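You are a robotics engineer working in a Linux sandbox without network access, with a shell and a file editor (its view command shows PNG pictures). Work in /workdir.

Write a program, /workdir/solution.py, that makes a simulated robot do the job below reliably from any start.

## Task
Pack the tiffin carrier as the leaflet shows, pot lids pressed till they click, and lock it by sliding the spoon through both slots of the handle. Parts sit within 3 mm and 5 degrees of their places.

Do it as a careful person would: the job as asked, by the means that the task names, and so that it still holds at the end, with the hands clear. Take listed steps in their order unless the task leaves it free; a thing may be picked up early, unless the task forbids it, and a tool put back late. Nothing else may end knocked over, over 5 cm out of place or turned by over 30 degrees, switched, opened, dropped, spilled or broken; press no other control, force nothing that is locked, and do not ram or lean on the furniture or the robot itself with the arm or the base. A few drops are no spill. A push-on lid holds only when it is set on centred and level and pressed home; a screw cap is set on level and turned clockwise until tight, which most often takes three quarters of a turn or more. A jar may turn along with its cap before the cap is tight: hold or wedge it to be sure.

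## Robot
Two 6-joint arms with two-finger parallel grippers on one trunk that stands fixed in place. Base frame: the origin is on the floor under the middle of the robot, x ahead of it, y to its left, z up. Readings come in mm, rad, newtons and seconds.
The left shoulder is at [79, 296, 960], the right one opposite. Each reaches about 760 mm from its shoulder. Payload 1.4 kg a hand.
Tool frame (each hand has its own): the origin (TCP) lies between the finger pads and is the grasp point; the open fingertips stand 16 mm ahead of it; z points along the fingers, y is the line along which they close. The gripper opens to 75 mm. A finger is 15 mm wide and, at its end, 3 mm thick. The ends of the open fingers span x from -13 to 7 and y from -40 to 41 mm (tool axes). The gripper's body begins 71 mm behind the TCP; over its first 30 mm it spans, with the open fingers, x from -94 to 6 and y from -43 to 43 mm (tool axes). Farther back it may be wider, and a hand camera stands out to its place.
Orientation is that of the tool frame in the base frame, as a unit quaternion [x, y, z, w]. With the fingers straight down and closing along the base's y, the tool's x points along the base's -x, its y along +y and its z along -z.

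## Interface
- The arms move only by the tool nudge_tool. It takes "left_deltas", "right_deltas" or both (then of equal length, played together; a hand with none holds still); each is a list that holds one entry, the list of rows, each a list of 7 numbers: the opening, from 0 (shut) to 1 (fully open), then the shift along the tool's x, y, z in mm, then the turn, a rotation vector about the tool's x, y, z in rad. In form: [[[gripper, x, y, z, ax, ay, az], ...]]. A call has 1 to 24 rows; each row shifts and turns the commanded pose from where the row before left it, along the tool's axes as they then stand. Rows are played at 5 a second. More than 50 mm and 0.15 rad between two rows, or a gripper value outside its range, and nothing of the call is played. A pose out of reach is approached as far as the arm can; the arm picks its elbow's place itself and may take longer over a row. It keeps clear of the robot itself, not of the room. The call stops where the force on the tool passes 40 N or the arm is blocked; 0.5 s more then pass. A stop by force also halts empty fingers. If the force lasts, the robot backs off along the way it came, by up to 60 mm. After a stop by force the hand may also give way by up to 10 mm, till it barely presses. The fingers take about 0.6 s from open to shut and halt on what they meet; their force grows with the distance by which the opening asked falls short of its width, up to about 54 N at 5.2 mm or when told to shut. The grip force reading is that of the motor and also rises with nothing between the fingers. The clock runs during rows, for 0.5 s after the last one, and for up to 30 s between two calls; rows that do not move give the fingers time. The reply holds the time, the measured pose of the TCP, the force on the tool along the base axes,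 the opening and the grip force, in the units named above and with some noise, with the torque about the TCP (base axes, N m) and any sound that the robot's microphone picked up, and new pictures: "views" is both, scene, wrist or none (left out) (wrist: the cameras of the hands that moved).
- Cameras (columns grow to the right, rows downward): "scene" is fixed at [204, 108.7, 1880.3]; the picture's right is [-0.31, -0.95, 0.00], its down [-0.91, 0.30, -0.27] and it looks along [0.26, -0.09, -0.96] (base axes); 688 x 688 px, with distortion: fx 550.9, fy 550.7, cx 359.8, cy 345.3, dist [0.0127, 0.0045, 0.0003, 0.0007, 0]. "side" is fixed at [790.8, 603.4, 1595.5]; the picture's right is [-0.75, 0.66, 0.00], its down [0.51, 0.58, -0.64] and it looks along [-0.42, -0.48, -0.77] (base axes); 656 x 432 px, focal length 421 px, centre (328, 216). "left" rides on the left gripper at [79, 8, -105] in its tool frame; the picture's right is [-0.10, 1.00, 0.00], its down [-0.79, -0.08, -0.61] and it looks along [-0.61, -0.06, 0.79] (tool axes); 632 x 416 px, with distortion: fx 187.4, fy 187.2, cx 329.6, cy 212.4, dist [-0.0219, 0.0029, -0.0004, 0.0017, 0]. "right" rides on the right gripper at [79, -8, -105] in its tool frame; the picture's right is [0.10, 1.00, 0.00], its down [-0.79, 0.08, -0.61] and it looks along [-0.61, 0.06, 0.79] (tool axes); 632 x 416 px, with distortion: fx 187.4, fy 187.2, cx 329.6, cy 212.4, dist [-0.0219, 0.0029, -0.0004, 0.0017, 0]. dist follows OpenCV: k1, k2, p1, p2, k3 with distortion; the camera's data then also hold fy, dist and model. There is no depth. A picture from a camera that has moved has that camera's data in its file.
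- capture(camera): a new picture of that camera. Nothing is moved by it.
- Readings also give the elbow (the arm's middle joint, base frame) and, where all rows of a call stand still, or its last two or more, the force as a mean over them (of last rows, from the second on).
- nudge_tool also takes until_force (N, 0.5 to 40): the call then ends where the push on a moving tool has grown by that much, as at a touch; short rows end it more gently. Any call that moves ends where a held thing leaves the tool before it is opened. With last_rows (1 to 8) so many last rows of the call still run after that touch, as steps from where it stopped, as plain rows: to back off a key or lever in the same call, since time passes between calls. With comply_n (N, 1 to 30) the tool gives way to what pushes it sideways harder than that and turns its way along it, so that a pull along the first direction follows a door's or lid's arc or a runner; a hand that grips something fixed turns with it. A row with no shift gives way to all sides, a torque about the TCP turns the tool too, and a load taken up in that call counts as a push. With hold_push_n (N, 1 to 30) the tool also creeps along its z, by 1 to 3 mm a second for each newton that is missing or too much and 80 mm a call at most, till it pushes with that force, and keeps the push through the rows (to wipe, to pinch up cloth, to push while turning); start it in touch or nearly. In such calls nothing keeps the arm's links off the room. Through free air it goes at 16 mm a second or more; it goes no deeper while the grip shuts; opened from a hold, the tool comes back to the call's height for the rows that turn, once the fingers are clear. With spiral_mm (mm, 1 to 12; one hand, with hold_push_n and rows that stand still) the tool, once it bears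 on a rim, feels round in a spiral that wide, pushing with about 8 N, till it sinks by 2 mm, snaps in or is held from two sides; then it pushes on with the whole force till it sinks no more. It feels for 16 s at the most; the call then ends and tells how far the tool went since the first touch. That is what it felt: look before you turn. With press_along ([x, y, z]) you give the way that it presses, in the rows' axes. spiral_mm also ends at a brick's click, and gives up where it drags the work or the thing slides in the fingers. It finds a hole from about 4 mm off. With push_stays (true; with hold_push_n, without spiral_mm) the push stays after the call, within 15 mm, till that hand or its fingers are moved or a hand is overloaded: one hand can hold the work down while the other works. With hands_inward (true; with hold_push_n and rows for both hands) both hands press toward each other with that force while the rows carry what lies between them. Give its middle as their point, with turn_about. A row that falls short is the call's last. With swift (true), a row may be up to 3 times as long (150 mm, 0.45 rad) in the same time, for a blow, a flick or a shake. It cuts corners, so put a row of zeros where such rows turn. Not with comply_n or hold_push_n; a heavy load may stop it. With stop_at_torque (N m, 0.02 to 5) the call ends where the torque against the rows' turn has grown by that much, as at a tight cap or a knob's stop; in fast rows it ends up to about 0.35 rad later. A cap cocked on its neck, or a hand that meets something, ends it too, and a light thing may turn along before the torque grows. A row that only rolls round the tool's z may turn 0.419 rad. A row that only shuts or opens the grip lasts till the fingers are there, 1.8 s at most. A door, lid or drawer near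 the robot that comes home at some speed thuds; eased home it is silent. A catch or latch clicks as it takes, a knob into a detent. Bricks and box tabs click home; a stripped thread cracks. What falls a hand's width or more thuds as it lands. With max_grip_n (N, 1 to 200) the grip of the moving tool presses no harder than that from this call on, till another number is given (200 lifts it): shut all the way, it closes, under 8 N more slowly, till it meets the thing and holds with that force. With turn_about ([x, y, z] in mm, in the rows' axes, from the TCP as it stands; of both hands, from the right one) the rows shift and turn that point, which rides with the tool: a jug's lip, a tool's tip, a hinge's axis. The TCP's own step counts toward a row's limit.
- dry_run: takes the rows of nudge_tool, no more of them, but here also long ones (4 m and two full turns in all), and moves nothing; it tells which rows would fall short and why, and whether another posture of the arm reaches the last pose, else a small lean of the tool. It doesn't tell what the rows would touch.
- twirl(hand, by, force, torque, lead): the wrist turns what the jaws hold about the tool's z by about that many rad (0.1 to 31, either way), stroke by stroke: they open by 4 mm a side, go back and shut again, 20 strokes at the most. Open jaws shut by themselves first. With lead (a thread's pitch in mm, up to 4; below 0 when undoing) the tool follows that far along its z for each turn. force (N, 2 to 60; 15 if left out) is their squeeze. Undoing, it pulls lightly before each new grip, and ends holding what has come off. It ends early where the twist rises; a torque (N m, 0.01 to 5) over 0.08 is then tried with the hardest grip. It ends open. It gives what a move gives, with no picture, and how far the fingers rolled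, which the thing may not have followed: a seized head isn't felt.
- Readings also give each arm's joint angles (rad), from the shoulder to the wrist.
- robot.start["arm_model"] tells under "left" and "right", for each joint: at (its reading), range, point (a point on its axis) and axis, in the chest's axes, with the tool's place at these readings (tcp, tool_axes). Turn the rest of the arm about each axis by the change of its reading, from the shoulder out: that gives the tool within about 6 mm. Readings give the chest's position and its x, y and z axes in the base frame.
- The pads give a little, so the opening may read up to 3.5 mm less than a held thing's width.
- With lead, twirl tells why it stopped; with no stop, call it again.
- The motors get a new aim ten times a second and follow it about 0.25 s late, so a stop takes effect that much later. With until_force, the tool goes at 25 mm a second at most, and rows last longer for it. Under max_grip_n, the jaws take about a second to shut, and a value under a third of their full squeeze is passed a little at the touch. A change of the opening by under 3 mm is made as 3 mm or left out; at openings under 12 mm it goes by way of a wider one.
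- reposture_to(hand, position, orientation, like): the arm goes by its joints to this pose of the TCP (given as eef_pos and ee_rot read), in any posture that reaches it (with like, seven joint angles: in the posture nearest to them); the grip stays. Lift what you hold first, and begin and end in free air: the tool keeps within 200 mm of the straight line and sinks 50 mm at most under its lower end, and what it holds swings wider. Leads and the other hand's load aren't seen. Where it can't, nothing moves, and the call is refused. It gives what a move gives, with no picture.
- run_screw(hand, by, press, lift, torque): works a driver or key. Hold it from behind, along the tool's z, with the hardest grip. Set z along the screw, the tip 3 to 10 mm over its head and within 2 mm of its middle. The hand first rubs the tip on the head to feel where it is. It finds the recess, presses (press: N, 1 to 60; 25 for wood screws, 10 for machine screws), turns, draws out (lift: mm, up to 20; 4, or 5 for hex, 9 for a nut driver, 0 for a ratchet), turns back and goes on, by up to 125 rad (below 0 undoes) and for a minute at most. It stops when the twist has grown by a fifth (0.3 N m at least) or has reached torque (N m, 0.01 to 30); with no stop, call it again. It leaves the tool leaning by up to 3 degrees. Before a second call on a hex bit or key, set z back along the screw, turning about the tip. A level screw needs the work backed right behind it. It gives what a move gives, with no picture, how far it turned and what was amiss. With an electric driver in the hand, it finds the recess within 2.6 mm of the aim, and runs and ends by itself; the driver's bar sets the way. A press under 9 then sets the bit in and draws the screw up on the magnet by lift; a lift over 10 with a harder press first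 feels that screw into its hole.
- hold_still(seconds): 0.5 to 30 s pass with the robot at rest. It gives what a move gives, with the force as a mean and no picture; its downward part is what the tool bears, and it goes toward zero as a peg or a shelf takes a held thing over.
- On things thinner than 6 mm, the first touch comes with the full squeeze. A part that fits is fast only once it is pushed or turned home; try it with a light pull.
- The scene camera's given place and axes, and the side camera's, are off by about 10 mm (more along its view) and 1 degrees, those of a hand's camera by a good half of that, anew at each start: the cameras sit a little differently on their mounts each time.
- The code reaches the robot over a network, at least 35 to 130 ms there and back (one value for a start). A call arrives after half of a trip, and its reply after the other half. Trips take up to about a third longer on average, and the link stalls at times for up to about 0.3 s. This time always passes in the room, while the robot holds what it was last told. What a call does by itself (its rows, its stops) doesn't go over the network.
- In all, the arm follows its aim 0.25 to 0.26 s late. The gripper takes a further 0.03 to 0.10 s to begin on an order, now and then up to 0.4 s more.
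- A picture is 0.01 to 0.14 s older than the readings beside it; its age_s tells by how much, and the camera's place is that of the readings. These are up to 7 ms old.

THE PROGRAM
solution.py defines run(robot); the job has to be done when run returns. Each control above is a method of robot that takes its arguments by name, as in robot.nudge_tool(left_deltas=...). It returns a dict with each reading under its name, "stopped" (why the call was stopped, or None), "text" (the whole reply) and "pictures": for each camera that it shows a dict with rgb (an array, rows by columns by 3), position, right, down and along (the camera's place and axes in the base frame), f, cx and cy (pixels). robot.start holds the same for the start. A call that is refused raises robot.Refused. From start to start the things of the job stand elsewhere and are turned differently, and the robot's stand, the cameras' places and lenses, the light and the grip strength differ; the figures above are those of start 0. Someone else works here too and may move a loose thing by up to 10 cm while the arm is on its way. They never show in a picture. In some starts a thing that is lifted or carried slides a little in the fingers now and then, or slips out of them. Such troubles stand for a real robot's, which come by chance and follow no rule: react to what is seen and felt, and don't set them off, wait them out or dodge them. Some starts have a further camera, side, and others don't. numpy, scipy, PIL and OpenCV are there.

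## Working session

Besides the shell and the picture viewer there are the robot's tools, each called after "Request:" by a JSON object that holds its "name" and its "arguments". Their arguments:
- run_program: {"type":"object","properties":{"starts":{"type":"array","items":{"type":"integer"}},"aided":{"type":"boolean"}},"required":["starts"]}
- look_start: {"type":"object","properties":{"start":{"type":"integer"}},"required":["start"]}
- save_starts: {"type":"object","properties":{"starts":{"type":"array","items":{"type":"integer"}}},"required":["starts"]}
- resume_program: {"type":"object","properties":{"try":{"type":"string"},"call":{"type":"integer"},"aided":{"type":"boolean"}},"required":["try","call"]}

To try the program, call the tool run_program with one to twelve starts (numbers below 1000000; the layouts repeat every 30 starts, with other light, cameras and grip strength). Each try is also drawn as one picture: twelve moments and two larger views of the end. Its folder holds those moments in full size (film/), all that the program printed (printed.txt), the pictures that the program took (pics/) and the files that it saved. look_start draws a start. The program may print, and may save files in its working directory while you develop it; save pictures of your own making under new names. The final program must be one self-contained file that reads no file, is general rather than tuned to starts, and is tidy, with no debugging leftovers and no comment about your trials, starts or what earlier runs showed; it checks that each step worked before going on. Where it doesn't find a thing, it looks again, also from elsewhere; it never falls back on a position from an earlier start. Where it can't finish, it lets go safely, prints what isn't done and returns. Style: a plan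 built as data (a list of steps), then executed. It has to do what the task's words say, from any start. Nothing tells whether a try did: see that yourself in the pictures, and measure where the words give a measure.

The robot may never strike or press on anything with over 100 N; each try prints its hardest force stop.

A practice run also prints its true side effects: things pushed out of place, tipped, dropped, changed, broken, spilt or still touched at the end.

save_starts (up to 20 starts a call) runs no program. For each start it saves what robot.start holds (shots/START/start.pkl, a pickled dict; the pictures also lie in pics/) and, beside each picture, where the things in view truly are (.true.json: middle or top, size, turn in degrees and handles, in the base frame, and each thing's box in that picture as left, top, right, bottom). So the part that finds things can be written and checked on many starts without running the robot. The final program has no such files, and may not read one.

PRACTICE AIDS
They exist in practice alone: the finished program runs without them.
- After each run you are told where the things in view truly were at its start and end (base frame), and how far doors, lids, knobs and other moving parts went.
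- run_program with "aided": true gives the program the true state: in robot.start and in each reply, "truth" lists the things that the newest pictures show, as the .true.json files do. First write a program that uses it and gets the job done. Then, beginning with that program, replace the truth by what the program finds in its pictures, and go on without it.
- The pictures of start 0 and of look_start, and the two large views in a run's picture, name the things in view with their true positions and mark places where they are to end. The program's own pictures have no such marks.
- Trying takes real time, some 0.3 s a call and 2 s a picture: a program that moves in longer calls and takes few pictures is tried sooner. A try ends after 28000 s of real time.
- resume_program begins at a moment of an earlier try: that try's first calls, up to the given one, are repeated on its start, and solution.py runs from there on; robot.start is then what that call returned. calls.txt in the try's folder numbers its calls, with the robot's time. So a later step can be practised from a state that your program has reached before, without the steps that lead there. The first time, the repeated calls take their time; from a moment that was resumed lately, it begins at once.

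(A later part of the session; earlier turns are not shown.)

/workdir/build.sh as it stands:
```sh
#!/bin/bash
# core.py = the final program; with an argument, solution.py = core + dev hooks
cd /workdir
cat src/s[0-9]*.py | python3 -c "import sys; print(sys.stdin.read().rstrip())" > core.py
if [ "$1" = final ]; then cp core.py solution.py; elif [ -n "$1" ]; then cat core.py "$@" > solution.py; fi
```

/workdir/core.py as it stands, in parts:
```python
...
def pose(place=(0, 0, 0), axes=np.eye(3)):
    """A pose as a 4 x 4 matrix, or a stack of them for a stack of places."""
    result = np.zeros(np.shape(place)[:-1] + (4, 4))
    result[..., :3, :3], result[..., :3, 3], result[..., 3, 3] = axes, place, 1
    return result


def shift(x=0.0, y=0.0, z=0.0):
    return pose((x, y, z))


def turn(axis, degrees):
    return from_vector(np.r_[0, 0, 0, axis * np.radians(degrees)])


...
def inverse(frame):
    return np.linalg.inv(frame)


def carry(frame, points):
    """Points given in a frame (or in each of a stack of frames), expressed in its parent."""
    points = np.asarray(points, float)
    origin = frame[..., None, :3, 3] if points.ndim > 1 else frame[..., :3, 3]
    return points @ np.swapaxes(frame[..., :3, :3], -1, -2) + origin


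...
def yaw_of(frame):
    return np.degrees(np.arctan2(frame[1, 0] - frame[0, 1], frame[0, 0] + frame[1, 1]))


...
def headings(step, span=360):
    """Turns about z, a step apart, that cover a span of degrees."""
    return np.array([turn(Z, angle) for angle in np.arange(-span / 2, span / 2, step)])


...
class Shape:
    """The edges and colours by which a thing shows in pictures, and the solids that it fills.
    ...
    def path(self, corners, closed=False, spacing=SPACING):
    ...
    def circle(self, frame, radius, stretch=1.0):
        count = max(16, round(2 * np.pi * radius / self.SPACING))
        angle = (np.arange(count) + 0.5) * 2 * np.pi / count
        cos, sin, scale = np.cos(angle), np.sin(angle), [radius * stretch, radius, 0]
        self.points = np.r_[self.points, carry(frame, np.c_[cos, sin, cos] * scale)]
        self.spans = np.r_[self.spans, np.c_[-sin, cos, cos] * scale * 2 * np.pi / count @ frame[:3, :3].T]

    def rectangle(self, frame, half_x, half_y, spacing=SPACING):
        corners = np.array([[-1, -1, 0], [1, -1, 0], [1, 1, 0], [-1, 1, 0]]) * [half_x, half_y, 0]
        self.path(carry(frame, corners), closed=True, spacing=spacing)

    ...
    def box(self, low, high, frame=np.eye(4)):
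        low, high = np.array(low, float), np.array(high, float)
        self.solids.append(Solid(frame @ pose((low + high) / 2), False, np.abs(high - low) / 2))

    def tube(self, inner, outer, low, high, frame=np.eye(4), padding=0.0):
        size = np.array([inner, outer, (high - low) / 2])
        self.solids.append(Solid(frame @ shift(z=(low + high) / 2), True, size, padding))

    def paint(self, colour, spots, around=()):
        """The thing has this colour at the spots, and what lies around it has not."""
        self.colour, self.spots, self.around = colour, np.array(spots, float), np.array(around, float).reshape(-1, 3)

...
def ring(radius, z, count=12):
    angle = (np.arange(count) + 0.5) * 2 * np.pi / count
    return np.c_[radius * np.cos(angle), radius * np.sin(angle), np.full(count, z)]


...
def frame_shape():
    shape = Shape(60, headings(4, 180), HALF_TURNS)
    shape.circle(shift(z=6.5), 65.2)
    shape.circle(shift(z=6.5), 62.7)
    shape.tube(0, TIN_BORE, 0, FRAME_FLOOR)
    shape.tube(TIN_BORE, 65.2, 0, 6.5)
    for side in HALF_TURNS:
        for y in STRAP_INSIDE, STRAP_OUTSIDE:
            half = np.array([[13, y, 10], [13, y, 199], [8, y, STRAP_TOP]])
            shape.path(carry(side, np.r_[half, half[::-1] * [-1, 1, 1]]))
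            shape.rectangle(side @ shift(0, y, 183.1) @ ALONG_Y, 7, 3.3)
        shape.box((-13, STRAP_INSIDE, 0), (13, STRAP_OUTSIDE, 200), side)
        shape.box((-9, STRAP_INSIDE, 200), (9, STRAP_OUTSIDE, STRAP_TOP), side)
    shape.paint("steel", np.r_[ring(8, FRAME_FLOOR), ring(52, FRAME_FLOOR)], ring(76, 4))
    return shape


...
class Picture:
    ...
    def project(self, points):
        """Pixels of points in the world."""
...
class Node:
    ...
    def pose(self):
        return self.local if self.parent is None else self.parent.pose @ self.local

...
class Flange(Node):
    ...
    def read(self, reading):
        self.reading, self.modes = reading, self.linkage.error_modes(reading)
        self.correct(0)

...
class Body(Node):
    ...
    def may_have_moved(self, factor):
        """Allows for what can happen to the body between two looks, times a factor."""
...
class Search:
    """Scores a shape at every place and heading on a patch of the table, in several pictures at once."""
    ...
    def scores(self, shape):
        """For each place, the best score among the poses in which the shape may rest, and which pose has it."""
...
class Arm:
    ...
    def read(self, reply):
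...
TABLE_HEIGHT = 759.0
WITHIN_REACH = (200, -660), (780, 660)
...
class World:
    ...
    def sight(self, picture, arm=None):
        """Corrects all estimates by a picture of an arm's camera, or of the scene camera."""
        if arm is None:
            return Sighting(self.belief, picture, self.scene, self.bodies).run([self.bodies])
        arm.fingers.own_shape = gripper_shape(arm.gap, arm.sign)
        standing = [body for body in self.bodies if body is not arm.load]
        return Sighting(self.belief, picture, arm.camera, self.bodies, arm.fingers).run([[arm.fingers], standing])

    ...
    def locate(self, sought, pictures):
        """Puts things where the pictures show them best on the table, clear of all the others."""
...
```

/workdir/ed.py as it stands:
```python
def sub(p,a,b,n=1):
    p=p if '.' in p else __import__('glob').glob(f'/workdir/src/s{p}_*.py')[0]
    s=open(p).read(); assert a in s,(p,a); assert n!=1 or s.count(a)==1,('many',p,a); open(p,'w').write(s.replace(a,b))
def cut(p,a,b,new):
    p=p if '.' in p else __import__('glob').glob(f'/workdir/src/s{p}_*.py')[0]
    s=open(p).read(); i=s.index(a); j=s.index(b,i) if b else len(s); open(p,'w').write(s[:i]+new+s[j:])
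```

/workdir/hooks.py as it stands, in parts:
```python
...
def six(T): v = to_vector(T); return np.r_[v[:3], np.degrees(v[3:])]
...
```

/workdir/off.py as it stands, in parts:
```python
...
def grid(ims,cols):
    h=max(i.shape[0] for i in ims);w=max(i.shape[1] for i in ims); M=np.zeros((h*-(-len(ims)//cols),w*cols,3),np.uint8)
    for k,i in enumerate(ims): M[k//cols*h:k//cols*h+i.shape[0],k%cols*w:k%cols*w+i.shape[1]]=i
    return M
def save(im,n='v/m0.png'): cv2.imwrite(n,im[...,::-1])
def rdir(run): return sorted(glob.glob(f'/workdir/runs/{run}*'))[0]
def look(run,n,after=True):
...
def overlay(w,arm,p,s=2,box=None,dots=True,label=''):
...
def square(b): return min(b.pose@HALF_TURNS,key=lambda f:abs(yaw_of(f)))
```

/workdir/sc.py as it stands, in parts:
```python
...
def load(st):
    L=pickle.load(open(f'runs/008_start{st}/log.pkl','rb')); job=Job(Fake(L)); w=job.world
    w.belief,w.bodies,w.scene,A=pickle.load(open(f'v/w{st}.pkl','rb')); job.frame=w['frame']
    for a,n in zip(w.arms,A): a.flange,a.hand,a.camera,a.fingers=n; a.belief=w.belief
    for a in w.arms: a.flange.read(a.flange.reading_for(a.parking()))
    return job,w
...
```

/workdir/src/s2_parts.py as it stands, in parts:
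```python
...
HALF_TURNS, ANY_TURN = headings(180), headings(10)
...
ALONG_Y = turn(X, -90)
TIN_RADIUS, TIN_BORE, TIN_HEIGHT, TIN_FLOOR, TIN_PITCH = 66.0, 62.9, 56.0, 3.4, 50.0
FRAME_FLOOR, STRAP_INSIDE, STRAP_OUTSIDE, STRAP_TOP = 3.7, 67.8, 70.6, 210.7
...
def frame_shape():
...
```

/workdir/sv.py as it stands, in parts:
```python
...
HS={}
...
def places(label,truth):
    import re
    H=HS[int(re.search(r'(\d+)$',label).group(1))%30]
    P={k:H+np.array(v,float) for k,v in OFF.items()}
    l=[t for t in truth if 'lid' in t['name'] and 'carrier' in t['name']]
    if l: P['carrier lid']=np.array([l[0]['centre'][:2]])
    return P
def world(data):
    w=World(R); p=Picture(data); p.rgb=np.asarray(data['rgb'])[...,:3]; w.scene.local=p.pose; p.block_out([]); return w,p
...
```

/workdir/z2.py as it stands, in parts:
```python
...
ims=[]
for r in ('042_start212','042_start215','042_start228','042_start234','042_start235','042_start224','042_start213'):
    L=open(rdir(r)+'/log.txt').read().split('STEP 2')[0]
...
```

```bash
cd /workdir && export OMP_NUM_THREADS=1 && cat > z3.py <<'E'
from off import *
ims=[]
for r,n,m in (('042_start212',7,7),('042_start234',10,10),('042_start234',16,16),('042_start224',15,15),('042_start234',17,16),('042_start215',13,12),('042_start224',16,15),('042_start213',22,21),('042_start235',14,13)):
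    w,arm,p,_=look(r,n)
    F=[b for b in pickle.load(open(f'{rdir(r)}/P{m:03d}.pkl','rb'))[1] if b[0]=='frame'][0][1]
    e=carry(inverse(F),p.pose[:3,3]); az=np.arctan2(e[1],e[0]); d=np.hypot(*e[:2])
    row=[]
    for base,z in ((0,0),(np.pi,0)):
        A=az+base+np.radians(np.arange(-75,75,0.5)); R=np.arange(50,80,1/6)
        P=np.stack([R[:,None]*np.cos(A),R[:,None]*np.sin(A),0*R[:,None]*A+z],-1)
        im=cv2.remap(p.rgb,p.project(carry(F,P.reshape(-1,3)).reshape(P.shape)).astype(np.float32),None,cv2.INTER_CUBIC)
        im=np.clip(im.astype(float)*200/np.percentile(im,97),0,255).astype(np.uint8)
        for rr in range(50,80,5): im[(rr-50)*6,::10]=(0,255,0); cv2.putText(im,str(rr),(0,(rr-50)*6+10),0,.35,(0,255,255))
        for rr,zz,c in ((65.2,6.5,(255,0,0)),(62.7,6.5,(255,0,0)),(65.2,0,(0,0,255))):
            Q=np.stack([rr*np.cos(A),rr*np.sin(A),0*A+zz],-1); Q=e+(Q-e)*(e[2]/(e[2]-zz)); a=(np.degrees(np.arctan2(Q[:,1],Q[:,0])-az-base)+180)%360-180
            for x,y in list(zip((a+75)*2,(np.hypot(Q[:,0],Q[:,1])-50)*6))[::12]: cv2.circle(im,(int(x),int(y)),1,c,-1)
        row.append(im)
    im=np.hstack(row); cv2.putText(im,f'{r[-3:]}:{n} d{d:.0f} h{e[2]:.0f}',(30,12),0,.45,(255,255,0)); ims.append(im)
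save(grid(ims,2))
E
python3 z3.py
```

```text
/workdir/z3.py:12: RuntimeWarning: invalid value encountered in divide
  im=np.clip(im.astype(float)*200/np.percentile(im,97),0,255).astype(np.uint8)
/workdir/z3.py:12: RuntimeWarning: invalid value encountered in cast
  im=np.clip(im.astype(float)*200/np.percentile(im,97),0,255).astype(np.uint8)
```

View /workdir/v/m0.png

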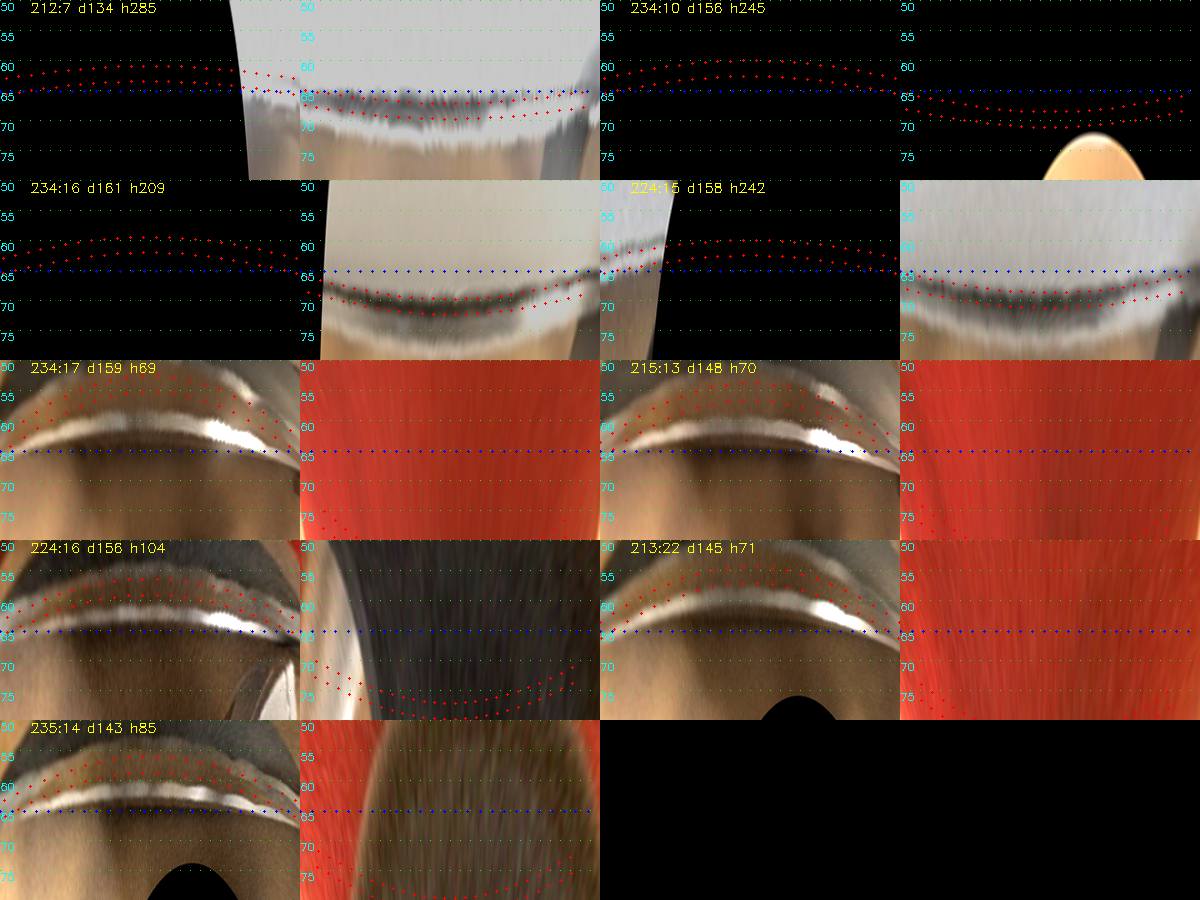

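```bash
cd /workdir && export OMP_NUM_THREADS=1 && cp -r src src_old13 && cat > z4.py <<'E'
from off import *
import re,builtins
print=builtins.print
old=frame_shape()
def model(circles):
    s=Shape(60, headings(4, 180), HALF_TURNS)
    for r,z in circles: s.circle(shift(z=z),r)
    s.tube(0, TIN_BORE, 0, FRAME_FLOOR); s.tube(TIN_BORE, 65.4, 0, 9.7)
    for side in HALF_TURNS:
        for y in STRAP_INSIDE, STRAP_OUTSIDE:
            half = np.array([[13, y, 10], [13, y, 199], [8, y, STRAP_TOP]])
            s.path(carry(side, np.r_[half, half[::-1] * [-1, 1, 1]]))
            s.rectangle(side @ shift(0, y, 183.1) @ ALONG_Y, 7, 3.3)
        s.box((-13, STRAP_INSIDE, 0), (13, STRAP_OUTSIDE, 200), side)
        s.box((-9, STRAP_INSIDE, 200), (9, STRAP_OUTSIDE, STRAP_TOP), side)
    s.paint("steel", np.r_[ring(8, FRAME_FLOOR), ring(52, FRAME_FLOOR)], ring(76, 4))
    return s
M={'old':old,'new':model([(65.4,4),(67.8,4),(62.9,9.7),(65.7,9.7)])}
A={'212':(7,12,13,14),'215':(7,12,13,14),'228':(7,12,13,14),'234':(10,16,17,18),'235':(7,13,14,15),'224':(10,15,16,17),'213':(10,21,22,24)}
for s in sys.argv[1:]:
    for name,shape in M.items():
        out=''; ref=None
        for n in A[s]:
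            w,arm,p,_=look('042_start'+s,n,after=False); f=w['frame']; f.own_shape=shape
            if n!=A[s][0]: f.may_have_moved(2)
            w.sight(p,arm); T=square(f); ref=T if ref is None else ref
            d=six(inverse(ref)@T); out+=' | s%.2f %4.1f %4.1f %4.1f y%4.1f'%(f.support,*d[:3],d[5])
        t=six(inverse(T)@square(w['red tin']))
        print(s,name,out,' tin %.1f %.1f %.1f y%.1f'%(*t[:3],t[5]),flush=True)
E
time (python3 z4.py 212 215 228 213 > z4a.txt & python3 z4.py 234 235 224 > z4b.txt; wait); cat z4a.txt z4b.txt; sed -n 140,175p src/s2_parts.py; head -30 sv2.py; ls shots | wc -l
```

```text
212 old  | s0.41  0.0  0.0  0.0 y-0.0 | s0.40 -0.3 -0.3 -0.2 y 0.1 | s0.36  1.8 -1.2  0.1 y 0.9 | s0.28  3.3  0.3  0.1 y 0.8  tin -2.1 -1.3 4.7 y0.0
212 new  | s0.42 -0.0  0.0  0.0 y-0.0 | s0.48  0.4 -0.7 -0.1 y 0.1 | s0.28 -0.4 -1.4 -0.2 y 0.2 | s0.36 -0.5 -2.6 -0.2 y 0.1  tin 0.6 1.2 5.0 y0.1
215 old  | s0.32  0.0 -0.0  0.0 y-0.0 | s0.36 -1.6  0.7 -0.1 y-0.6 | s0.34  3.7 -1.6 -0.1 y 1.7 | s0.44  1.6 -1.6  0.3 y 2.2  tin 0.7 0.9 3.8 y-0.1
215 new  | s0.39  0.0 -0.0  0.0 y 0.0 | s0.41 -0.4  0.5  0.0 y 0.0 | s0.34  0.6 -0.2 -0.2 y 1.2 | s0.39  1.0 -1.3 -0.1 y 1.8  tin 1.2 0.6 4.3 y-0.1
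228 old  | s0.41  0.0  0.0  0.0 y 0.0 | s0.48 -0.2  1.3 -0.1 y-0.6 | s0.41 -0.0  0.4 -0.2 y-0.4 | s0.36 -2.3  4.4 -0.2 y 0.2  tin 1.2 -2.9 4.5 y-0.6
228 new  | s0.44  0.0 -0.0  0.0 y 0.0 | s0.45 -0.6  1.4 -0.1 y-1.2 | s0.34 -1.0  1.2 -0.3 y-1.1 | s0.39 -1.2  1.2 -0.3 y-1.1  tin -0.3 0.5 4.3 y0.0
213 old  | s0.33  0.0 -0.0  0.0 y 0.0 | s0.32 -1.8  1.7 -0.8 y 0.3 | s0.30 -4.6  1.3 -1.4 y 7.1 | s0.34 -3.8  3.4 -1.5 y 8.7  tin 4.2 -0.4 5.9 y1.1
213 new  | s0.33  0.0 -0.0  0.0 y 0.0 | s0.31 -1.9  2.3 -0.4 y-0.4 | s0.29  0.6  1.8 -1.1 y 0.4 | s0.36 -0.4  2.5 -1.2 y 9.2  tin 5.1 0.8 7.1 y0.9
234 old  | s0.48  0.0  0.0  0.0 y 0.0 | s0.43 -1.5 -0.8 -0.4 y 1.2 | s0.33 -5.2  0.3 -0.4 y 1.4 | s0.43  1.3 -1.0 -0.0 y 3.5  tin -0.0 1.1 4.2 y0.4
234 new  | s0.48 -0.0  0.0  0.0 y-0.0 | s0.43 -1.6 -0.5 -0.2 y 0.9 | s0.39 -0.3 -0.9 -0.4 y 1.9 | s0.43  1.1 -0.9 -0.2 y 3.2  tin 0.2 1.0 4.4 y0.4
235 old  | s0.40  0.0  0.0  0.0 y 0.0 | s0.41 -2.1  0.0 -0.3 y 0.2 | s0.32 -2.8  1.6 -0.4 y-0.6 | s0.36 -4.0  2.7 -0.6 y-0.7  tin 3.0 -1.0 4.9 y0.9
235 new  | s0.40  0.0  0.0  0.0 y 0.0 | s0.38 -2.1  0.2 -0.3 y 0.0 | s0.34 -0.5  0.4 -0.4 y-0.4 | s0.32 -2.7  1.8 -0.5 y-0.4  tin 1.8 -0.3 4.7 y0.6
224 old  | s0.34 -0.0  0.0  0.0 y 0.0 | s0.36 -1.1 -1.2 -0.1 y-0.5 | s0.34 -4.9 -3.0 -0.1 y-0.5 | s0.39 -5.4 -1.7 -0.1 y-4.4  tin 6.2 -0.8 4.8 y4.0
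224 new  | s0.36  0.0 -0.0  0.0 y-0.0 | s0.38  0.1 -0.5 -0.0 y 1.0 | s0.33 -1.4 -0.2 -0.2 y 0.4 | s0.34 -2.4 -0.5 -0.2 y 0.8  tin 2.4 -1.6 4.5 y0.3
    shape.path(np.r_[half, half[::-1] * [-1, 1, 1]])
    shape.circle(shift(0, -88.2, 4), 25.5, stretch=17 / 25.5)
    shape.box((-5.1, -64, 0), (5.1, 104, 2.5))
    shape.box((-2, 104, 0), (2, 113, 2.5))
    for y in -80, -96:
        shape.tube(0, 16, -4, 3.5, shift(y=y))
    shape.paint("steel", [(0, y, 3.6) for y in range(-100, 100, 8)], ring(1, 2.5) * [25, 130, 1])
    return shape


def leaflet_shape():
    shape = Shape(0, headings(2, 60))
    sheet = shift(z=5) @ turn(Y, -60) @ shift(150.5)
    shape.rectangle(sheet, 150.5, 210.5, spacing=7)
    shape.box((-150.5, -210.5, -3), (150.5, 210.5, 0), sheet)
    shape.paint("white", carry(sheet, list(product((-147, -140), range(-200, 201, 50), [0]))))
    return shape


# ---------------------------------------------------------------- the gripper, in its tool frame

# Cuts through a finger: z, x of its back edge, its thickness. Its front edge is straight.
FINGER = np.array([[16, -3, 2.8], [14, -5, 3.1], [8, -11.7, 4.2], [0, -19.8, 5.5], [-10, -28.1, 7.2],
                   [-22, -38, 12], [-34, -51, 17], [-44, -68, 21], [-52, -94, 24.1], [-63, -94, 24.1]])
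FINGER_FRONT = 7.0
PALM = np.array(list(product((-94, 8), (-46, 46), (-62, -88))), float)
MOTOR = np.array(list(product((-70, -15), (-29, 29), (-88, -130))), float)
CAMERA_BALLS = np.array([(x, 0, -120, 7) for x in range(-10, 81, 10)] + [(90, 0, -113, 27)], float)
EXTREMITIES = np.r_[CAMERA_BALLS[-1:], [(-84, -35, -75, 14), (-84, 35, -75, 14), (0, 0, 0, 25)]]


def finger_cuts(gap):
    """The corners of the cuts through both fingers, as (finger, cut, corner, xyz)."""
    cuts = np.array([list(product((back, FINGER_FRONT), (gap / 2, gap / 2 + thickness), [z]))
                     for z, back, thickness in FINGER])
    return np.array([cuts, cuts * [1, -1, 1]])
from sv import *
import resource
mode=sys.argv[1]
if 'S' in mode:
    L=[s for n,s,_ in THINGS if n=='carrier lid'][0]; L.paint('steel',ring(45,8),ring(76,8))
for label,data,truth in (scenes() if 'r' in mode else shots()):
    w,p=world(data); P=places(label,truth); t=time.time()
    w.locate(w.bodies,[p]); t=time.time()-t
    pts=[(b,b.pose[:2,3]) for b in w.bodies if b.name in P]
    def near(b): return np.concatenate([P[n] for n in P if n==b.name or n.endswith('tin') and b.name.endswith('tin')])
    err={b:near(b)[np.linalg.norm(near(b)-x,axis=1).argmin()]-x for b,x in pts}; m=np.median(list(err.values()),0)
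    print(label,'%.1fs'%t,m.round(),[(b.name,int(np.linalg.norm(e-m))) for b,e in err.items() if np.linalg.norm(e-m)>14],'lid tilt %.0f'%tilt_of(w['carrier lid'].pose),[t['tilt'] for t in truth if t['name']=='carrier lid'],flush=True)
print(resource.getrusage(resource.RUSAGE_SELF).ru_maxrss//1000,'MB')
31
real	0m17.798s
user	0m28.890s
sys	0m0.687s
```

```bash
cd /workdir && export OMP_NUM_THREADS=1 && python3 - <<'E'
from ed import *
sub('2','''    shape.circle(shift(z=6.5), 65.2)
    shape.circle(shift(z=6.5), 62.7)
    shape.tube(0, TIN_BORE, 0, FRAME_FLOOR)
    shape.tube(TIN_BORE, 65.2, 0, 6.5)
''','''    for radius, z in (65.4, 4), (TIN_BORE, 9.7):
        shape.circle(shift(z=z), radius)
    shape.plain = len(shape.points)
    for radius, z in (STRAP_INSIDE, 4), (65.7, 9.7):
        shape.circle(shift(z=z), radius)
    shape.tube(0, TIN_BORE, 0, FRAME_FLOOR)
    shape.tube(TIN_BORE, 65.4, 0, 9.7)
''')
E
./build.sh; cat sv.py | head -30; ls runs/042_start213/pics | grep scene | head; cat > z5.py <<'E'
from sv import *
import builtins,json,glob
print=builtins.print
d=rdir('042_start213')
for f in sorted(glob.glob(d+'/pics/*_scene.png'))[1:4]:
    data=json.load(open(f[:-3]+'json')); data['rgb']=cv2.imread(f)[...,::-1].copy()
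    print(f,list(data))
E
python3 z5.py
```

```text
from off import *
import off, time
print=core._print
START=pickle.load(open('/workdir/shots/0/start.pkl','rb'))
class R: start=START
def scenes():
    seen=set()
    for d in sorted(glob.glob('/workdir/runs/02[0-9]_*'))[::-1]:
        f=d+'/L001.pkl'
        if not os.path.exists(f): continue
        n=d.split('start')[1]
        if n in seen: continue
        z,data,truth=pickle.load(open(f,'rb'))
        if np.asarray(data['rgb']).shape[0]!=688 or not truth: continue
        seen.add(n); yield d.split('/')[-1],data,truth
def shots():
    import json
    for n in list(range(30))+[32]:
        s=pickle.load(open(f'/workdir/shots/{n}/start.pkl','rb'))
        yield f'shot{n}',s['pictures']['scene'],json.load(open(f'/workdir/shots/{n}/pics/000_scene.true.json'))['things']
HS={}
for ks,h in (((0,14),(410,100)),((1,25),(460,-50)),((2,18),(360,-50)),((3,10,11),(460,50)),((4,20,21,23),(410,-100)),((5,6,16,17,19,26),(410,-50)),((7,8,12,27),(410,50)),((9,24,28,29),(460,0)),((13,15),(460,-100)),((22,),(360,50))):
    for k in ks: HS[k]=np.array(h,float)
OFF={'frame':[(125,0)],'red tin':[(10,345)],'green tin':[(170,346)],'yellow tin':[(-35,185)],'pot':[(-40,-165),(-40,-235),(-40,-305)],'pot lid':[(30,-165),(30,-235),(30,-305)],'divider':[(140,-190)],'orange laddoo':[(110,-317),(180,-317)],'white laddoo':[(110,-387),(180,-387)],'roll':[(-67,-390),(-15,-390),(37,-390)],'spoon':[(-85,-22)],'handle':[(0,0)]}
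def places(label,truth):
    import re
    H=HS[int(re.search(r'(\d+)$',label).group(1))%30]
    P={k:H+np.array(v,float) for k,v in OFF.items()}
    l=[t for t in truth if 'lid' in t['name'] and 'carrier' in t['name']]
    if l: P['carrier lid']=np.array([l[0]['centre'][:2]])
000_scene.json
000_scene.png
004_scene.json
004_scene.png
005_scene.json
005_scene.png
006_scene.json
006_scene.png
625_scene.json
625_scene.png
/workdir/runs/042_start213/pics/004_scene.png ['position', 'right', 'down', 'along', 'f', 'cx', 'cy', 'fy', 'dist', 'model', 'age_s', 'rgb']
/workdir/runs/042_start213/pics/005_scene.png ['position', 'right', 'down', 'along', 'f', 'cx', 'cy', 'fy', 'dist', 'model', 'age_s', 'rgb']
/workdir/runs/042_start213/pics/006_scene.png ['position', 'right', 'down', 'along', 'f', 'cx', 'cy', 'fy', 'dist', 'model', 'age_s', 'rgb']
```

```bash
cd /workdir && export OMP_NUM_THREADS=1 && tail -n +31 sv.py; cat > z5.py <<'E'
from sv import *
import builtins,json,glob
print=builtins.print
d=rdir('042_start213')
for f in sorted(glob.glob(d+'/pics/*_scene.png'))[1:4]:
    data=json.load(open(f[:-3]+'json')); data['rgb']=cv2.imread(f)[...,::-1].copy()
    w,p=world(data)
    try: w.locate([b for b in w.bodies][:5],[p]); ok=1
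    except Setback as e: ok=0
    print(f[-14:],ok,[(b.name,six(b.pose).round().tolist()) for b in w.bodies[:5]])
    if not ok:
        p.rgb=data['rgb']; save(overlay(w,None,p,1.4))
E
python3 z5.py
```

```text
    return P
def world(data):
    w=World(R); p=Picture(data); p.rgb=np.asarray(data['rgb'])[...,:3]; w.scene.local=p.pose; p.block_out([]); return w,p
if __name__=='__main__':
  big=['carrier lid','red tin','green tin','yellow tin','frame']
  for label,data,truth in scenes():
    w,p=world(data); P=places(label,truth); t=time.time()
    S=Search([p],*WITHIN_REACH,TABLE_HEIGHT); txt=''
    for n in ('carrier lid','red tin','green tin','frame'):
        sc,wh=S.scores(w[n].shape); far=np.ones(sc.shape,bool); txt+=' | '+n[:5]
        for m in big:
            if m in P:
                d=np.linalg.norm(S.places[...,:2]-P[m][0],axis=-1); txt+=' %.2f'%sc[d<45].max(); far&=d>=45
        txt+=' (%.2f)'%sc[far].max()
    print(label,txt,flush=True)
/004_scene.png 0 [('leaflet', [236.0, -444.0, 759.0, 0.0, 0.0, 16.0]), ('pot lid', [293.0, -306.0, 759.0, 0.0, 0.0, 0.0]), ('pot lid', [233.0, -165.0, 759.0, 0.0, 0.0, 0.0]), ('pot lid', [248.0, -207.0, 759.0, 0.0, 0.0, 0.0]), ('spoon', [0.0, 0.0, 0.0, 0.0, 0.0, 0.0])]
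/005_scene.png 0 [('leaflet', [236.0, -444.0, 759.0, 0.0, 0.0, 16.0]), ('pot lid', [293.0, -306.0, 759.0, 0.0, 0.0, 0.0]), ('pot lid', [224.0, -420.0, 759.0, 0.0, 0.0, 0.0]), ('pot lid', [248.0, -210.0, 759.0, 0.0, 0.0, 0.0]), ('spoon', [0.0, 0.0, 0.0, 0.0, 0.0, 0.0])]
/006_scene.png 1 [('leaflet', [698.0, 33.0, 759.0, 0.0, 0.0, 2.0]), ('pot lid', [485.0, -129.0, 759.0, 0.0, 0.0, 0.0]), ('pot lid', [485.0, -201.0, 759.0, 0.0, 0.0, 0.0]), ('pot lid', [485.0, -273.0, 759.0, 0.0, 0.0, 0.0]), ('spoon', [365.0, 15.0, 775.0, 0.0, 0.0, 0.0])]
```

View /workdir/v/m0.png

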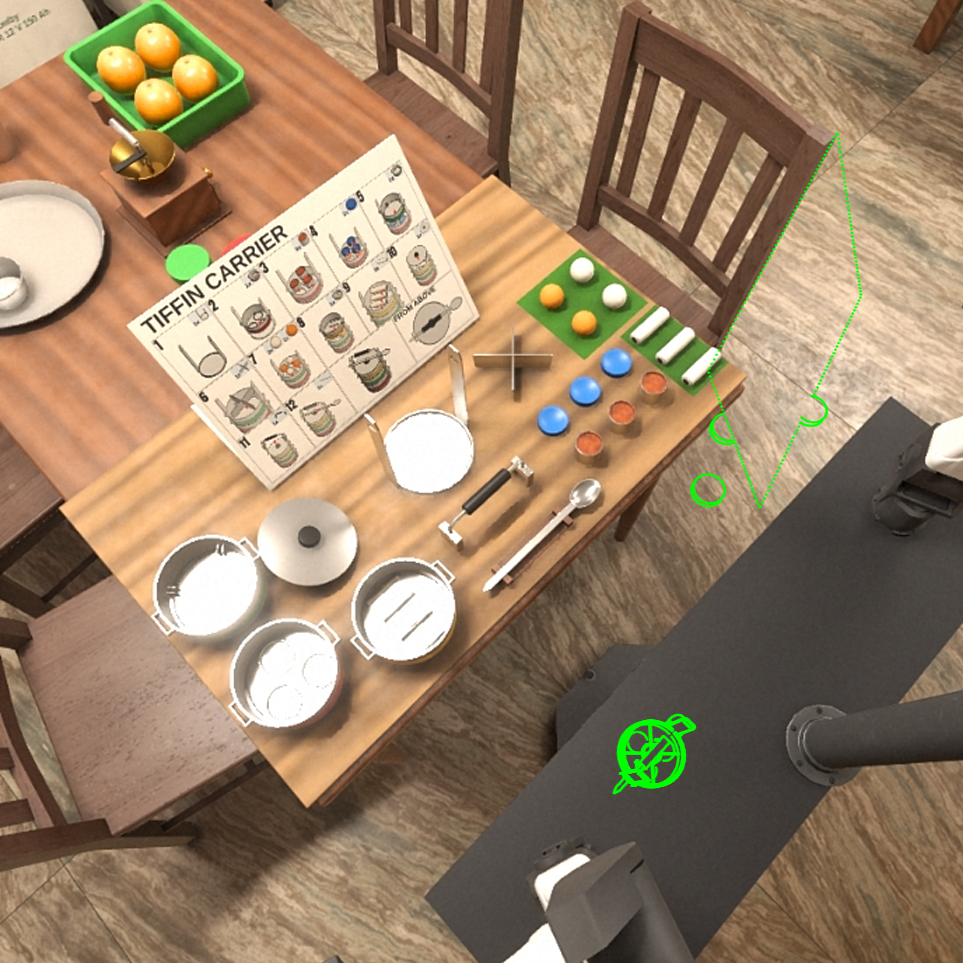

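```bash
cd /workdir && export OMP_NUM_THREADS=1 && sed -n 1,130p src/s3_pictures.py | grep -n -A22 "COLOURS = \|def likeness" | head -70; cat > z6.py <<'E'
from sv import *
import builtins,json,glob,re
print=builtins.print
def pics():
    seen=set()
    for d in sorted(glob.glob('/workdir/runs/0[2-4][0-9]_*'))[::-1]:
        n=d.split('start')[1]; F=sorted(glob.glob(d+'/pics/00[1-9]_scene.png'))
        if n in seen or not F: continue
        seen.add(n); data=json.load(open(F[0][:-3]+'json')); data['rgb']=cv2.imread(F[0])[...,::-1].copy(); yield int(n),data
def leaf(v):
    shape = Shape(0, headings(2, 60)); sheet = shift(z=5) @ turn(Y, -60) @ shift(150.5)
    shape.rectangle(sheet, 150.5, 210.5, spacing=7); shape.box((-150.5, -210.5, -3), (150.5, 210.5, 0), sheet)
    if v==0: shape.paint("white", carry(sheet, list(product((-147, -140), range(-200, 201, 50), [0]))))
    if v==1: shape.paint("white", carry(sheet, list(product(range(-144,145,48), range(-204, 205, 102), [0]))))
    return shape
if __name__=='__main__':
  A=list(pics()); print(len(A))
  for n,data in A[int(sys.argv[1])::2][:int(sys.argv[2])]:
    w,p=world(data); S=Search([p],*WITHIN_REACH,TABLE_HEIGHT); txt=''
    for v in (0,1):
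        sc,wh=S.scores(leaf(v)); near=np.linalg.norm(S.places[...,:2]-HS[n%30]-[238,-17],axis=-1)<60
        k=np.where(near,sc,-9).argmax(); txt+=' | %.2f (%.2f) %s'%(sc[near].max(),sc[~near].max(),S.places.reshape(-1,3)[k][:2]-HS[n%30])
    print(n,txt,flush=True)
E
time (python3 z6.py 0 8 > z4a.txt & python3 z6.py 1 8 > z4b.txt; wait); cat z4a.txt z4b.txt
```

```text
4:COLOURS = {
5-    "blue": ((-2.0, -0.08), (-2.0, -0.04), (-1.0, 2.0)),
6-    "green": ((-2.0, 0.05), (0.2, 3.0), (-2.0, 0.5)),
7-    "red": ((0.45, 3.0), (-0.3, 0.65), (-1.5, 0.5)),
8-    "yellow": ((0.0, 0.5), (0.8, 4.0), (-1.5, 2.0)),
9-    "chutney": ((0.42, 1.0), (0.12, 0.7), (0.05, 2.0)),
10-    "orange": ((-0.08, 0.5), (0.33, 1.4), (0.15, 2.0)),
11-    "white": ((-0.14, 0.17), (-0.12, 0.22), (0.1, 2.0)),
12-    "steel": ((-0.14, 0.17), (-0.12, 0.22), (-0.6, 2.0)),
13-    "black": ((-0.15, 0.24), (-0.15, 0.26), (-4.0, 0.2)),
14-}
15-DIRECTIONS = 8
16-
17-
18-def blurred(image, sigma):
19-    return cv2.GaussianBlur(image, (0, 0), sigma)
20-
21-
22-def direction_of(normals):
23-    return np.round(np.arctan2(normals[..., 1], normals[..., 0]) * DIRECTIONS / np.pi).astype(int) % DIRECTIONS
24-
25-
26-def edge_maps(tone):
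--
97:    def likeness(self, colour, pixels):
98-        """How well the picture has that colour at the pixels, from 0 to 1."""
99-        low, high = np.array(COLOURS[colour], np.float32).T
100-        hues = self.sample(self.hues, pixels)
101-        return np.clip(0.5 + np.minimum(hues - low, high - hues).min(-1) / 0.16, 0, 1)
102-
103-    def edge_score(self, pixels, normals, sigma):
104-        """How near the pixels lie to edges that have these normals."""
105-        if sigma not in self.maps:
106-            if None not in self.maps:
107-                self.maps[None] = edge_maps(self.tone)
108-            self.maps[sigma] = spread_out(self.maps[None], sigma)
109-        columns = np.clip(np.round(pixels[..., 0]).astype(int), 0, self.width - 1)
110-        rows = np.clip(np.round(pixels[..., 1]).astype(int), 0, self.height - 1)
111-        return self.maps[sigma][direction_of(normals), rows, columns]
112-
113-    def edges_across(self, pixels, normals, reach):
114-        """Offsets of the edges that cross each normal within reach, and how clear each is (0 to 1).
115-
116-        An edge lies where the light itself changes fastest, for a lens blurs the light and not the tone.
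117-        """
118-        steps = np.arange(-reach - 1.0, reach + 1.01, 0.5)
119-        along = normals[:, ::-1] * [1, -1]
73
235  | 0.45 (0.39) [262.  -1.] | 0.44 (0.37) [262.  -1.]
228  | 0.36 (0.32) [251.   2.] | 0.34 (0.30) [251.   2.]
215  | 0.27 (0.23) [252.  -1.] | 0.28 (0.25) [252.  -4.]
212  | 0.34 (0.32) [227.  -1.] | 0.32 (0.28) [227.  -4.]
89  | 0.40 (0.33) [232. -12.] | 0.41 (0.34) [232. -12.]
193  | 0.43 (0.39) [202.   4.] | 0.42 (0.38) [202.   1.]
189  | 0.36 (0.32) [265. -12.] | 0.37 (0.32) [265. -12.]
183  | 0.34 (0.32) [211.   7.] | 0.35 (0.29) [211.   1.]
73
234  | 0.31 (0.29) [241.   3.] | 0.33 (0.27) [241.  -6.]
224  | 0.31 (0.30) [270.  -4.] | 0.32 (0.29) [282.  -1.]
213  | 0.27 (0.27) [238. -17.] | 0.30 (0.25) [238. -17.]
95  | 0.44 (0.40) [222.  -7.] | 0.43 (0.37) [222.  -4.]
63  | 0.34 (0.31) [232.  -2.] | 0.35 (0.31) [232.  -2.]
190  | 0.28 (0.27) [247.  -8.] | 0.30 (0.26) [250. -14.]
187  | 0.35 (0.29) [234. -14.] | 0.35 (0.30) [234. -17.]
181  | 0.43 (0.38) [241.  -1.] | 0.41 (0.35) [241.  -4.]
real	0m9.259s
user	0m17.125s
sys	0m0.627s
```

```bash
cd /workdir && export OMP_NUM_THREADS=1 && python3 - <<'E'
s=open('z6.py').read()
s=s.replace('''    return shape
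if''','''    G=carry(sheet, list(product(range(-144,145,48), range(-204, 205, 102), [0])))
    if v==2: shape.paint("white", G, carry(sheet, [(x,y,0) for x in range(-120,121,60) for y in (-220,220)]+[(x,y,0) for x in (-160,160) for y in range(-180,181,60)]))
    if v==3: shape.paint("steel", G, carry(sheet, [(x,y,0) for x in range(-120,121,60) for y in (-220,220)]+[(x,y,0) for x in (-160,160) for y in range(-180,181,60)]))
    return shape
if''').replace("for v in (0,1):","for v in (0,1,2,3):").replace("<60\n","<130\n").replace("txt+=' | %.2f (%.2f) %s'%(sc[near].max(),sc[~near].max(),S.places.reshape(-1,3)[k][:2]-HS[n%30])","txt+=' %.3f %d %d'%(sc[near].max()-sc[~near].max(),*S.places.reshape(-1,3)[k][:2]-HS[n%30])")
open('z6.py','w').write(s)
E
time (python3 z6.py 0 40 > z4a.txt & python3 z6.py 1 40 > z4b.txt; wait); python3 - <<'E'
import numpy as np
A=np.array([[float(x) for x in l.split()] for f in ('z4a.txt','z4b.txt') for l in open('/workdir/'+f) if len(l.split())>3])
np.set_printoptions(precision=3,suppress=True,linewidth=200)
for v in range(4): o=np.argsort(A[:,1+3*v])[:7]; print(v,A[o,1+3*v],A[o,0],np.median(A[:,1+3*v]),'x',A[:,2+3*v].min(),A[:,2+3*v].max(),'y',A[:,3+3*v].min(),A[:,3+3*v].max())
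E
```

```text
0 [-0.021 -0.001  0.003  0.017  0.022  0.023  0.023] [122. 213. 190.  78. 234. 112. 224.] 0.073 x 202.0 279.0 y -35.0 34.0
1 [0.03  0.054 0.056 0.058 0.062 0.062 0.065] [224.  78. 122. 213.  65.   1.  68.] 0.1 x 202.0 282.0 y -35.0 34.0
2 [0.039 0.065 0.078 0.081 0.083 0.093 0.095] [122.  78.  91.  22.   5.  93.   4.] 0.13 x 202.0 279.0 y -29.0 34.0
3 [0.063 0.077 0.095 0.1   0.1   0.105 0.105] [122.  91.   5.  65.   4. 160.  68.] 0.144 x 202.0 279.0 y -32.0 34.0
real	1m27.305s
user	2m48.641s
sys	0m0.713s
```

```bash
cd /workdir && export OMP_NUM_THREADS=1 && python3 - <<'E'
from ed import *
sub('2','''    shape.paint("white", carry(sheet, list(product((-147, -140), range(-200, 201, 50), [0]))))
''','''    beside = [*product(range(-120, 121, 60), (-220, 220), [0]), *product((-160, 160), range(-180, 181, 60), [0])]
    shape.paint("steel", carry(sheet, list(product(range(-144, 145, 48), range(-204, 205, 102), [0]))), carry(sheet, beside))
''')
E
./build.sh; cat > z7.py <<'E'
from z6 import *
A=list(pics())
for n,data in A[int(sys.argv[1])::2][:int(sys.argv[2])]:
    w,p=world(data); P=places('s%d'%n,[]); t=time.time()
    w.locate(w.bodies[:10],[p]); t=time.time()-t
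    pts=[(b,b.pose[:2,3]) for b in w.bodies[:10] if b.name in P]
    def near(b): return np.concatenate([P[n] for n in P if n==b.name or n.endswith('tin') and b.name.endswith('tin')])
    err={b:near(b)[np.linalg.norm(near(b)-x,axis=1).argmin()]-x for b,x in pts}; m=np.median(list(err.values()),0)
    print(n,'%.0fs'%t,[(b.name,int(np.linalg.norm(e-m))) for b,e in err.items() if np.linalg.norm(e-m)>14],'frame',(err[w['frame']]-m).round(),'%.0f'%yaw_of(square(w['frame'])),flush=True)
E
time (timeout 150 python3 z7.py 0 20 > z4a.txt & timeout 150 python3 z7.py 1 20 > z4b.txt; wait); paste z4a.txt z4b.txt
```

```text
235 6s [] frame [2. 2.] 2	234 6s [] frame [-0. -1.] -2
228 6s [] frame [ 0. -2.] 2	224 6s [] frame [-4. -1.] -2
215 6s [] frame [-1.  1.] -2	213 6s [] frame [ 0. -1.] -2
212 6s [] frame [0. 0.] -2	95 6s [] frame [2. 0.] -2
89 6s [] frame [ 1. -6.] 2	63 6s [] frame [ 2. -2.] -2
193 6s [] frame [2. 0.] 6	190 6s [] frame [0. 2.] -2
189 6s [] frame [ 2. -2.] 2	187 6s [] frame [0. 1.] -2
183 6s [] frame [1. 0.] -2	181 6s [] frame [0. 5.] -2
180 6s [] frame [ 0. -2.] 2	92 6s [] frame [2. 1.] -2
37 6s [] frame [0. 0.] -6	35 6s [] frame [ 0. -1.] -2
142 6s [] frame [2. 0.] -22	122 6s [] frame [-1. -2.] 2
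163 6s [] frame [0. 0.] -2	160 6s [('pot lid', 68), ('pot lid', 66)] frame [ 0. -2.] -22
159 6s [] frame [0. 0.] -2	154 5s [] frame [4. 2.] -2
153 6s [] frame [0. 0.] 10	151 6s [] frame [-2.  0.] 26
150 6s [] frame [0. 0.] 18	123 6s [] frame [ 0. -1.] 2
93 5s [('yellow tin', 224), ('frame', 377)] frame [ -77. -370.] -70	120 5s [] frame [ 1. -3.] -2
145 5s [] frame [ 3. -1.] 2	133 5s [] frame [2. 5.] -2
121 4s [] frame [1. 0.] -2	43 4s [] frame [0. 3.] -2
99 5s [('red tin', 20), ('yellow tin', 225), ('frame', 435)] frame [146. 410.] -74	98 4s [] frame [-0.  0.] 2
94 4s [] frame [0. 1.] -26	91 5s [('frame', 416)] frame [144. 390.] -38
real	1m55.136s
user	3m43.309s
sys	0m2.998s
```

```bash
cd /workdir && export OMP_NUM_THREADS=1 && cat > z8.py <<'E'
from z6 import *
ns={}; exec(open('src_old13/s2_parts.py').read(),core.__dict__.copy(),ns) if 0 else None
g=dict(core.__dict__); exec(open('src_old13/s2_parts.py').read(),g); old=g['frame_shape']()
want=[int(a) for a in sys.argv[1:]]; ims=[]
for n,data in pics():
    if n not in want: continue
    w,p=world(data); P=places('s%d'%n,[]); S=Search([p],*WITHIN_REACH,TABLE_HEIGHT); txt=''
    for shape in (old,w['frame'].shape):
        sc,wh=S.scores(shape); near=np.linalg.norm(S.places[...,:2]-P['frame'][0],axis=-1)<60; k=np.where(near,sc,-9).argmax()
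        txt+=' | %.2f (%.2f) yaw %.0f'%(sc[near].max(),sc[~near].max(),(yaw_of(shape.rests[wh.flat[k]])+90)%180-90)
    print(n,txt,flush=True); im=cv2.resize(data['rgb'],None,fx=.6,fy=.6,interpolation=cv2.INTER_AREA); cv2.putText(im,str(n),(5,20),0,.7,(255,255,0),2); ims.append(im)
save(grid(ims,4),'v/m%d.png'%want[0])
E
(python3 z8.py 93 99 91 160 > z4a.txt & python3 z8.py 142 150 151 94 > z4b.txt; wait); cat z4a.txt z4b.txt; python3 -c "
import cv2,numpy as np
cv2.imwrite('v/m0.png',np.vstack([cv2.imread('v/m93.png'),cv2.imread('v/m142.png')]))"
```

```text
160  | 0.41 (0.36) yaw -18 | 0.41 (0.41) yaw -22
93  | 0.34 (0.26) yaw -2 | 0.37 (0.28) yaw -6
99  | 0.40 (0.28) yaw -2 | 0.41 (0.34) yaw -2
91  | 0.20 (0.23) yaw -2 | 0.18 (0.25) yaw -2
142  | 0.40 (0.36) yaw -22 | 0.42 (0.42) yaw -22
151  | 0.33 (0.33) yaw 26 | 0.36 (0.40) yaw 26
150  | 0.31 (0.30) yaw -6 | 0.33 (0.36) yaw 18
94  | 0.38 (0.35) yaw -26 | 0.40 (0.40) yaw -26
```

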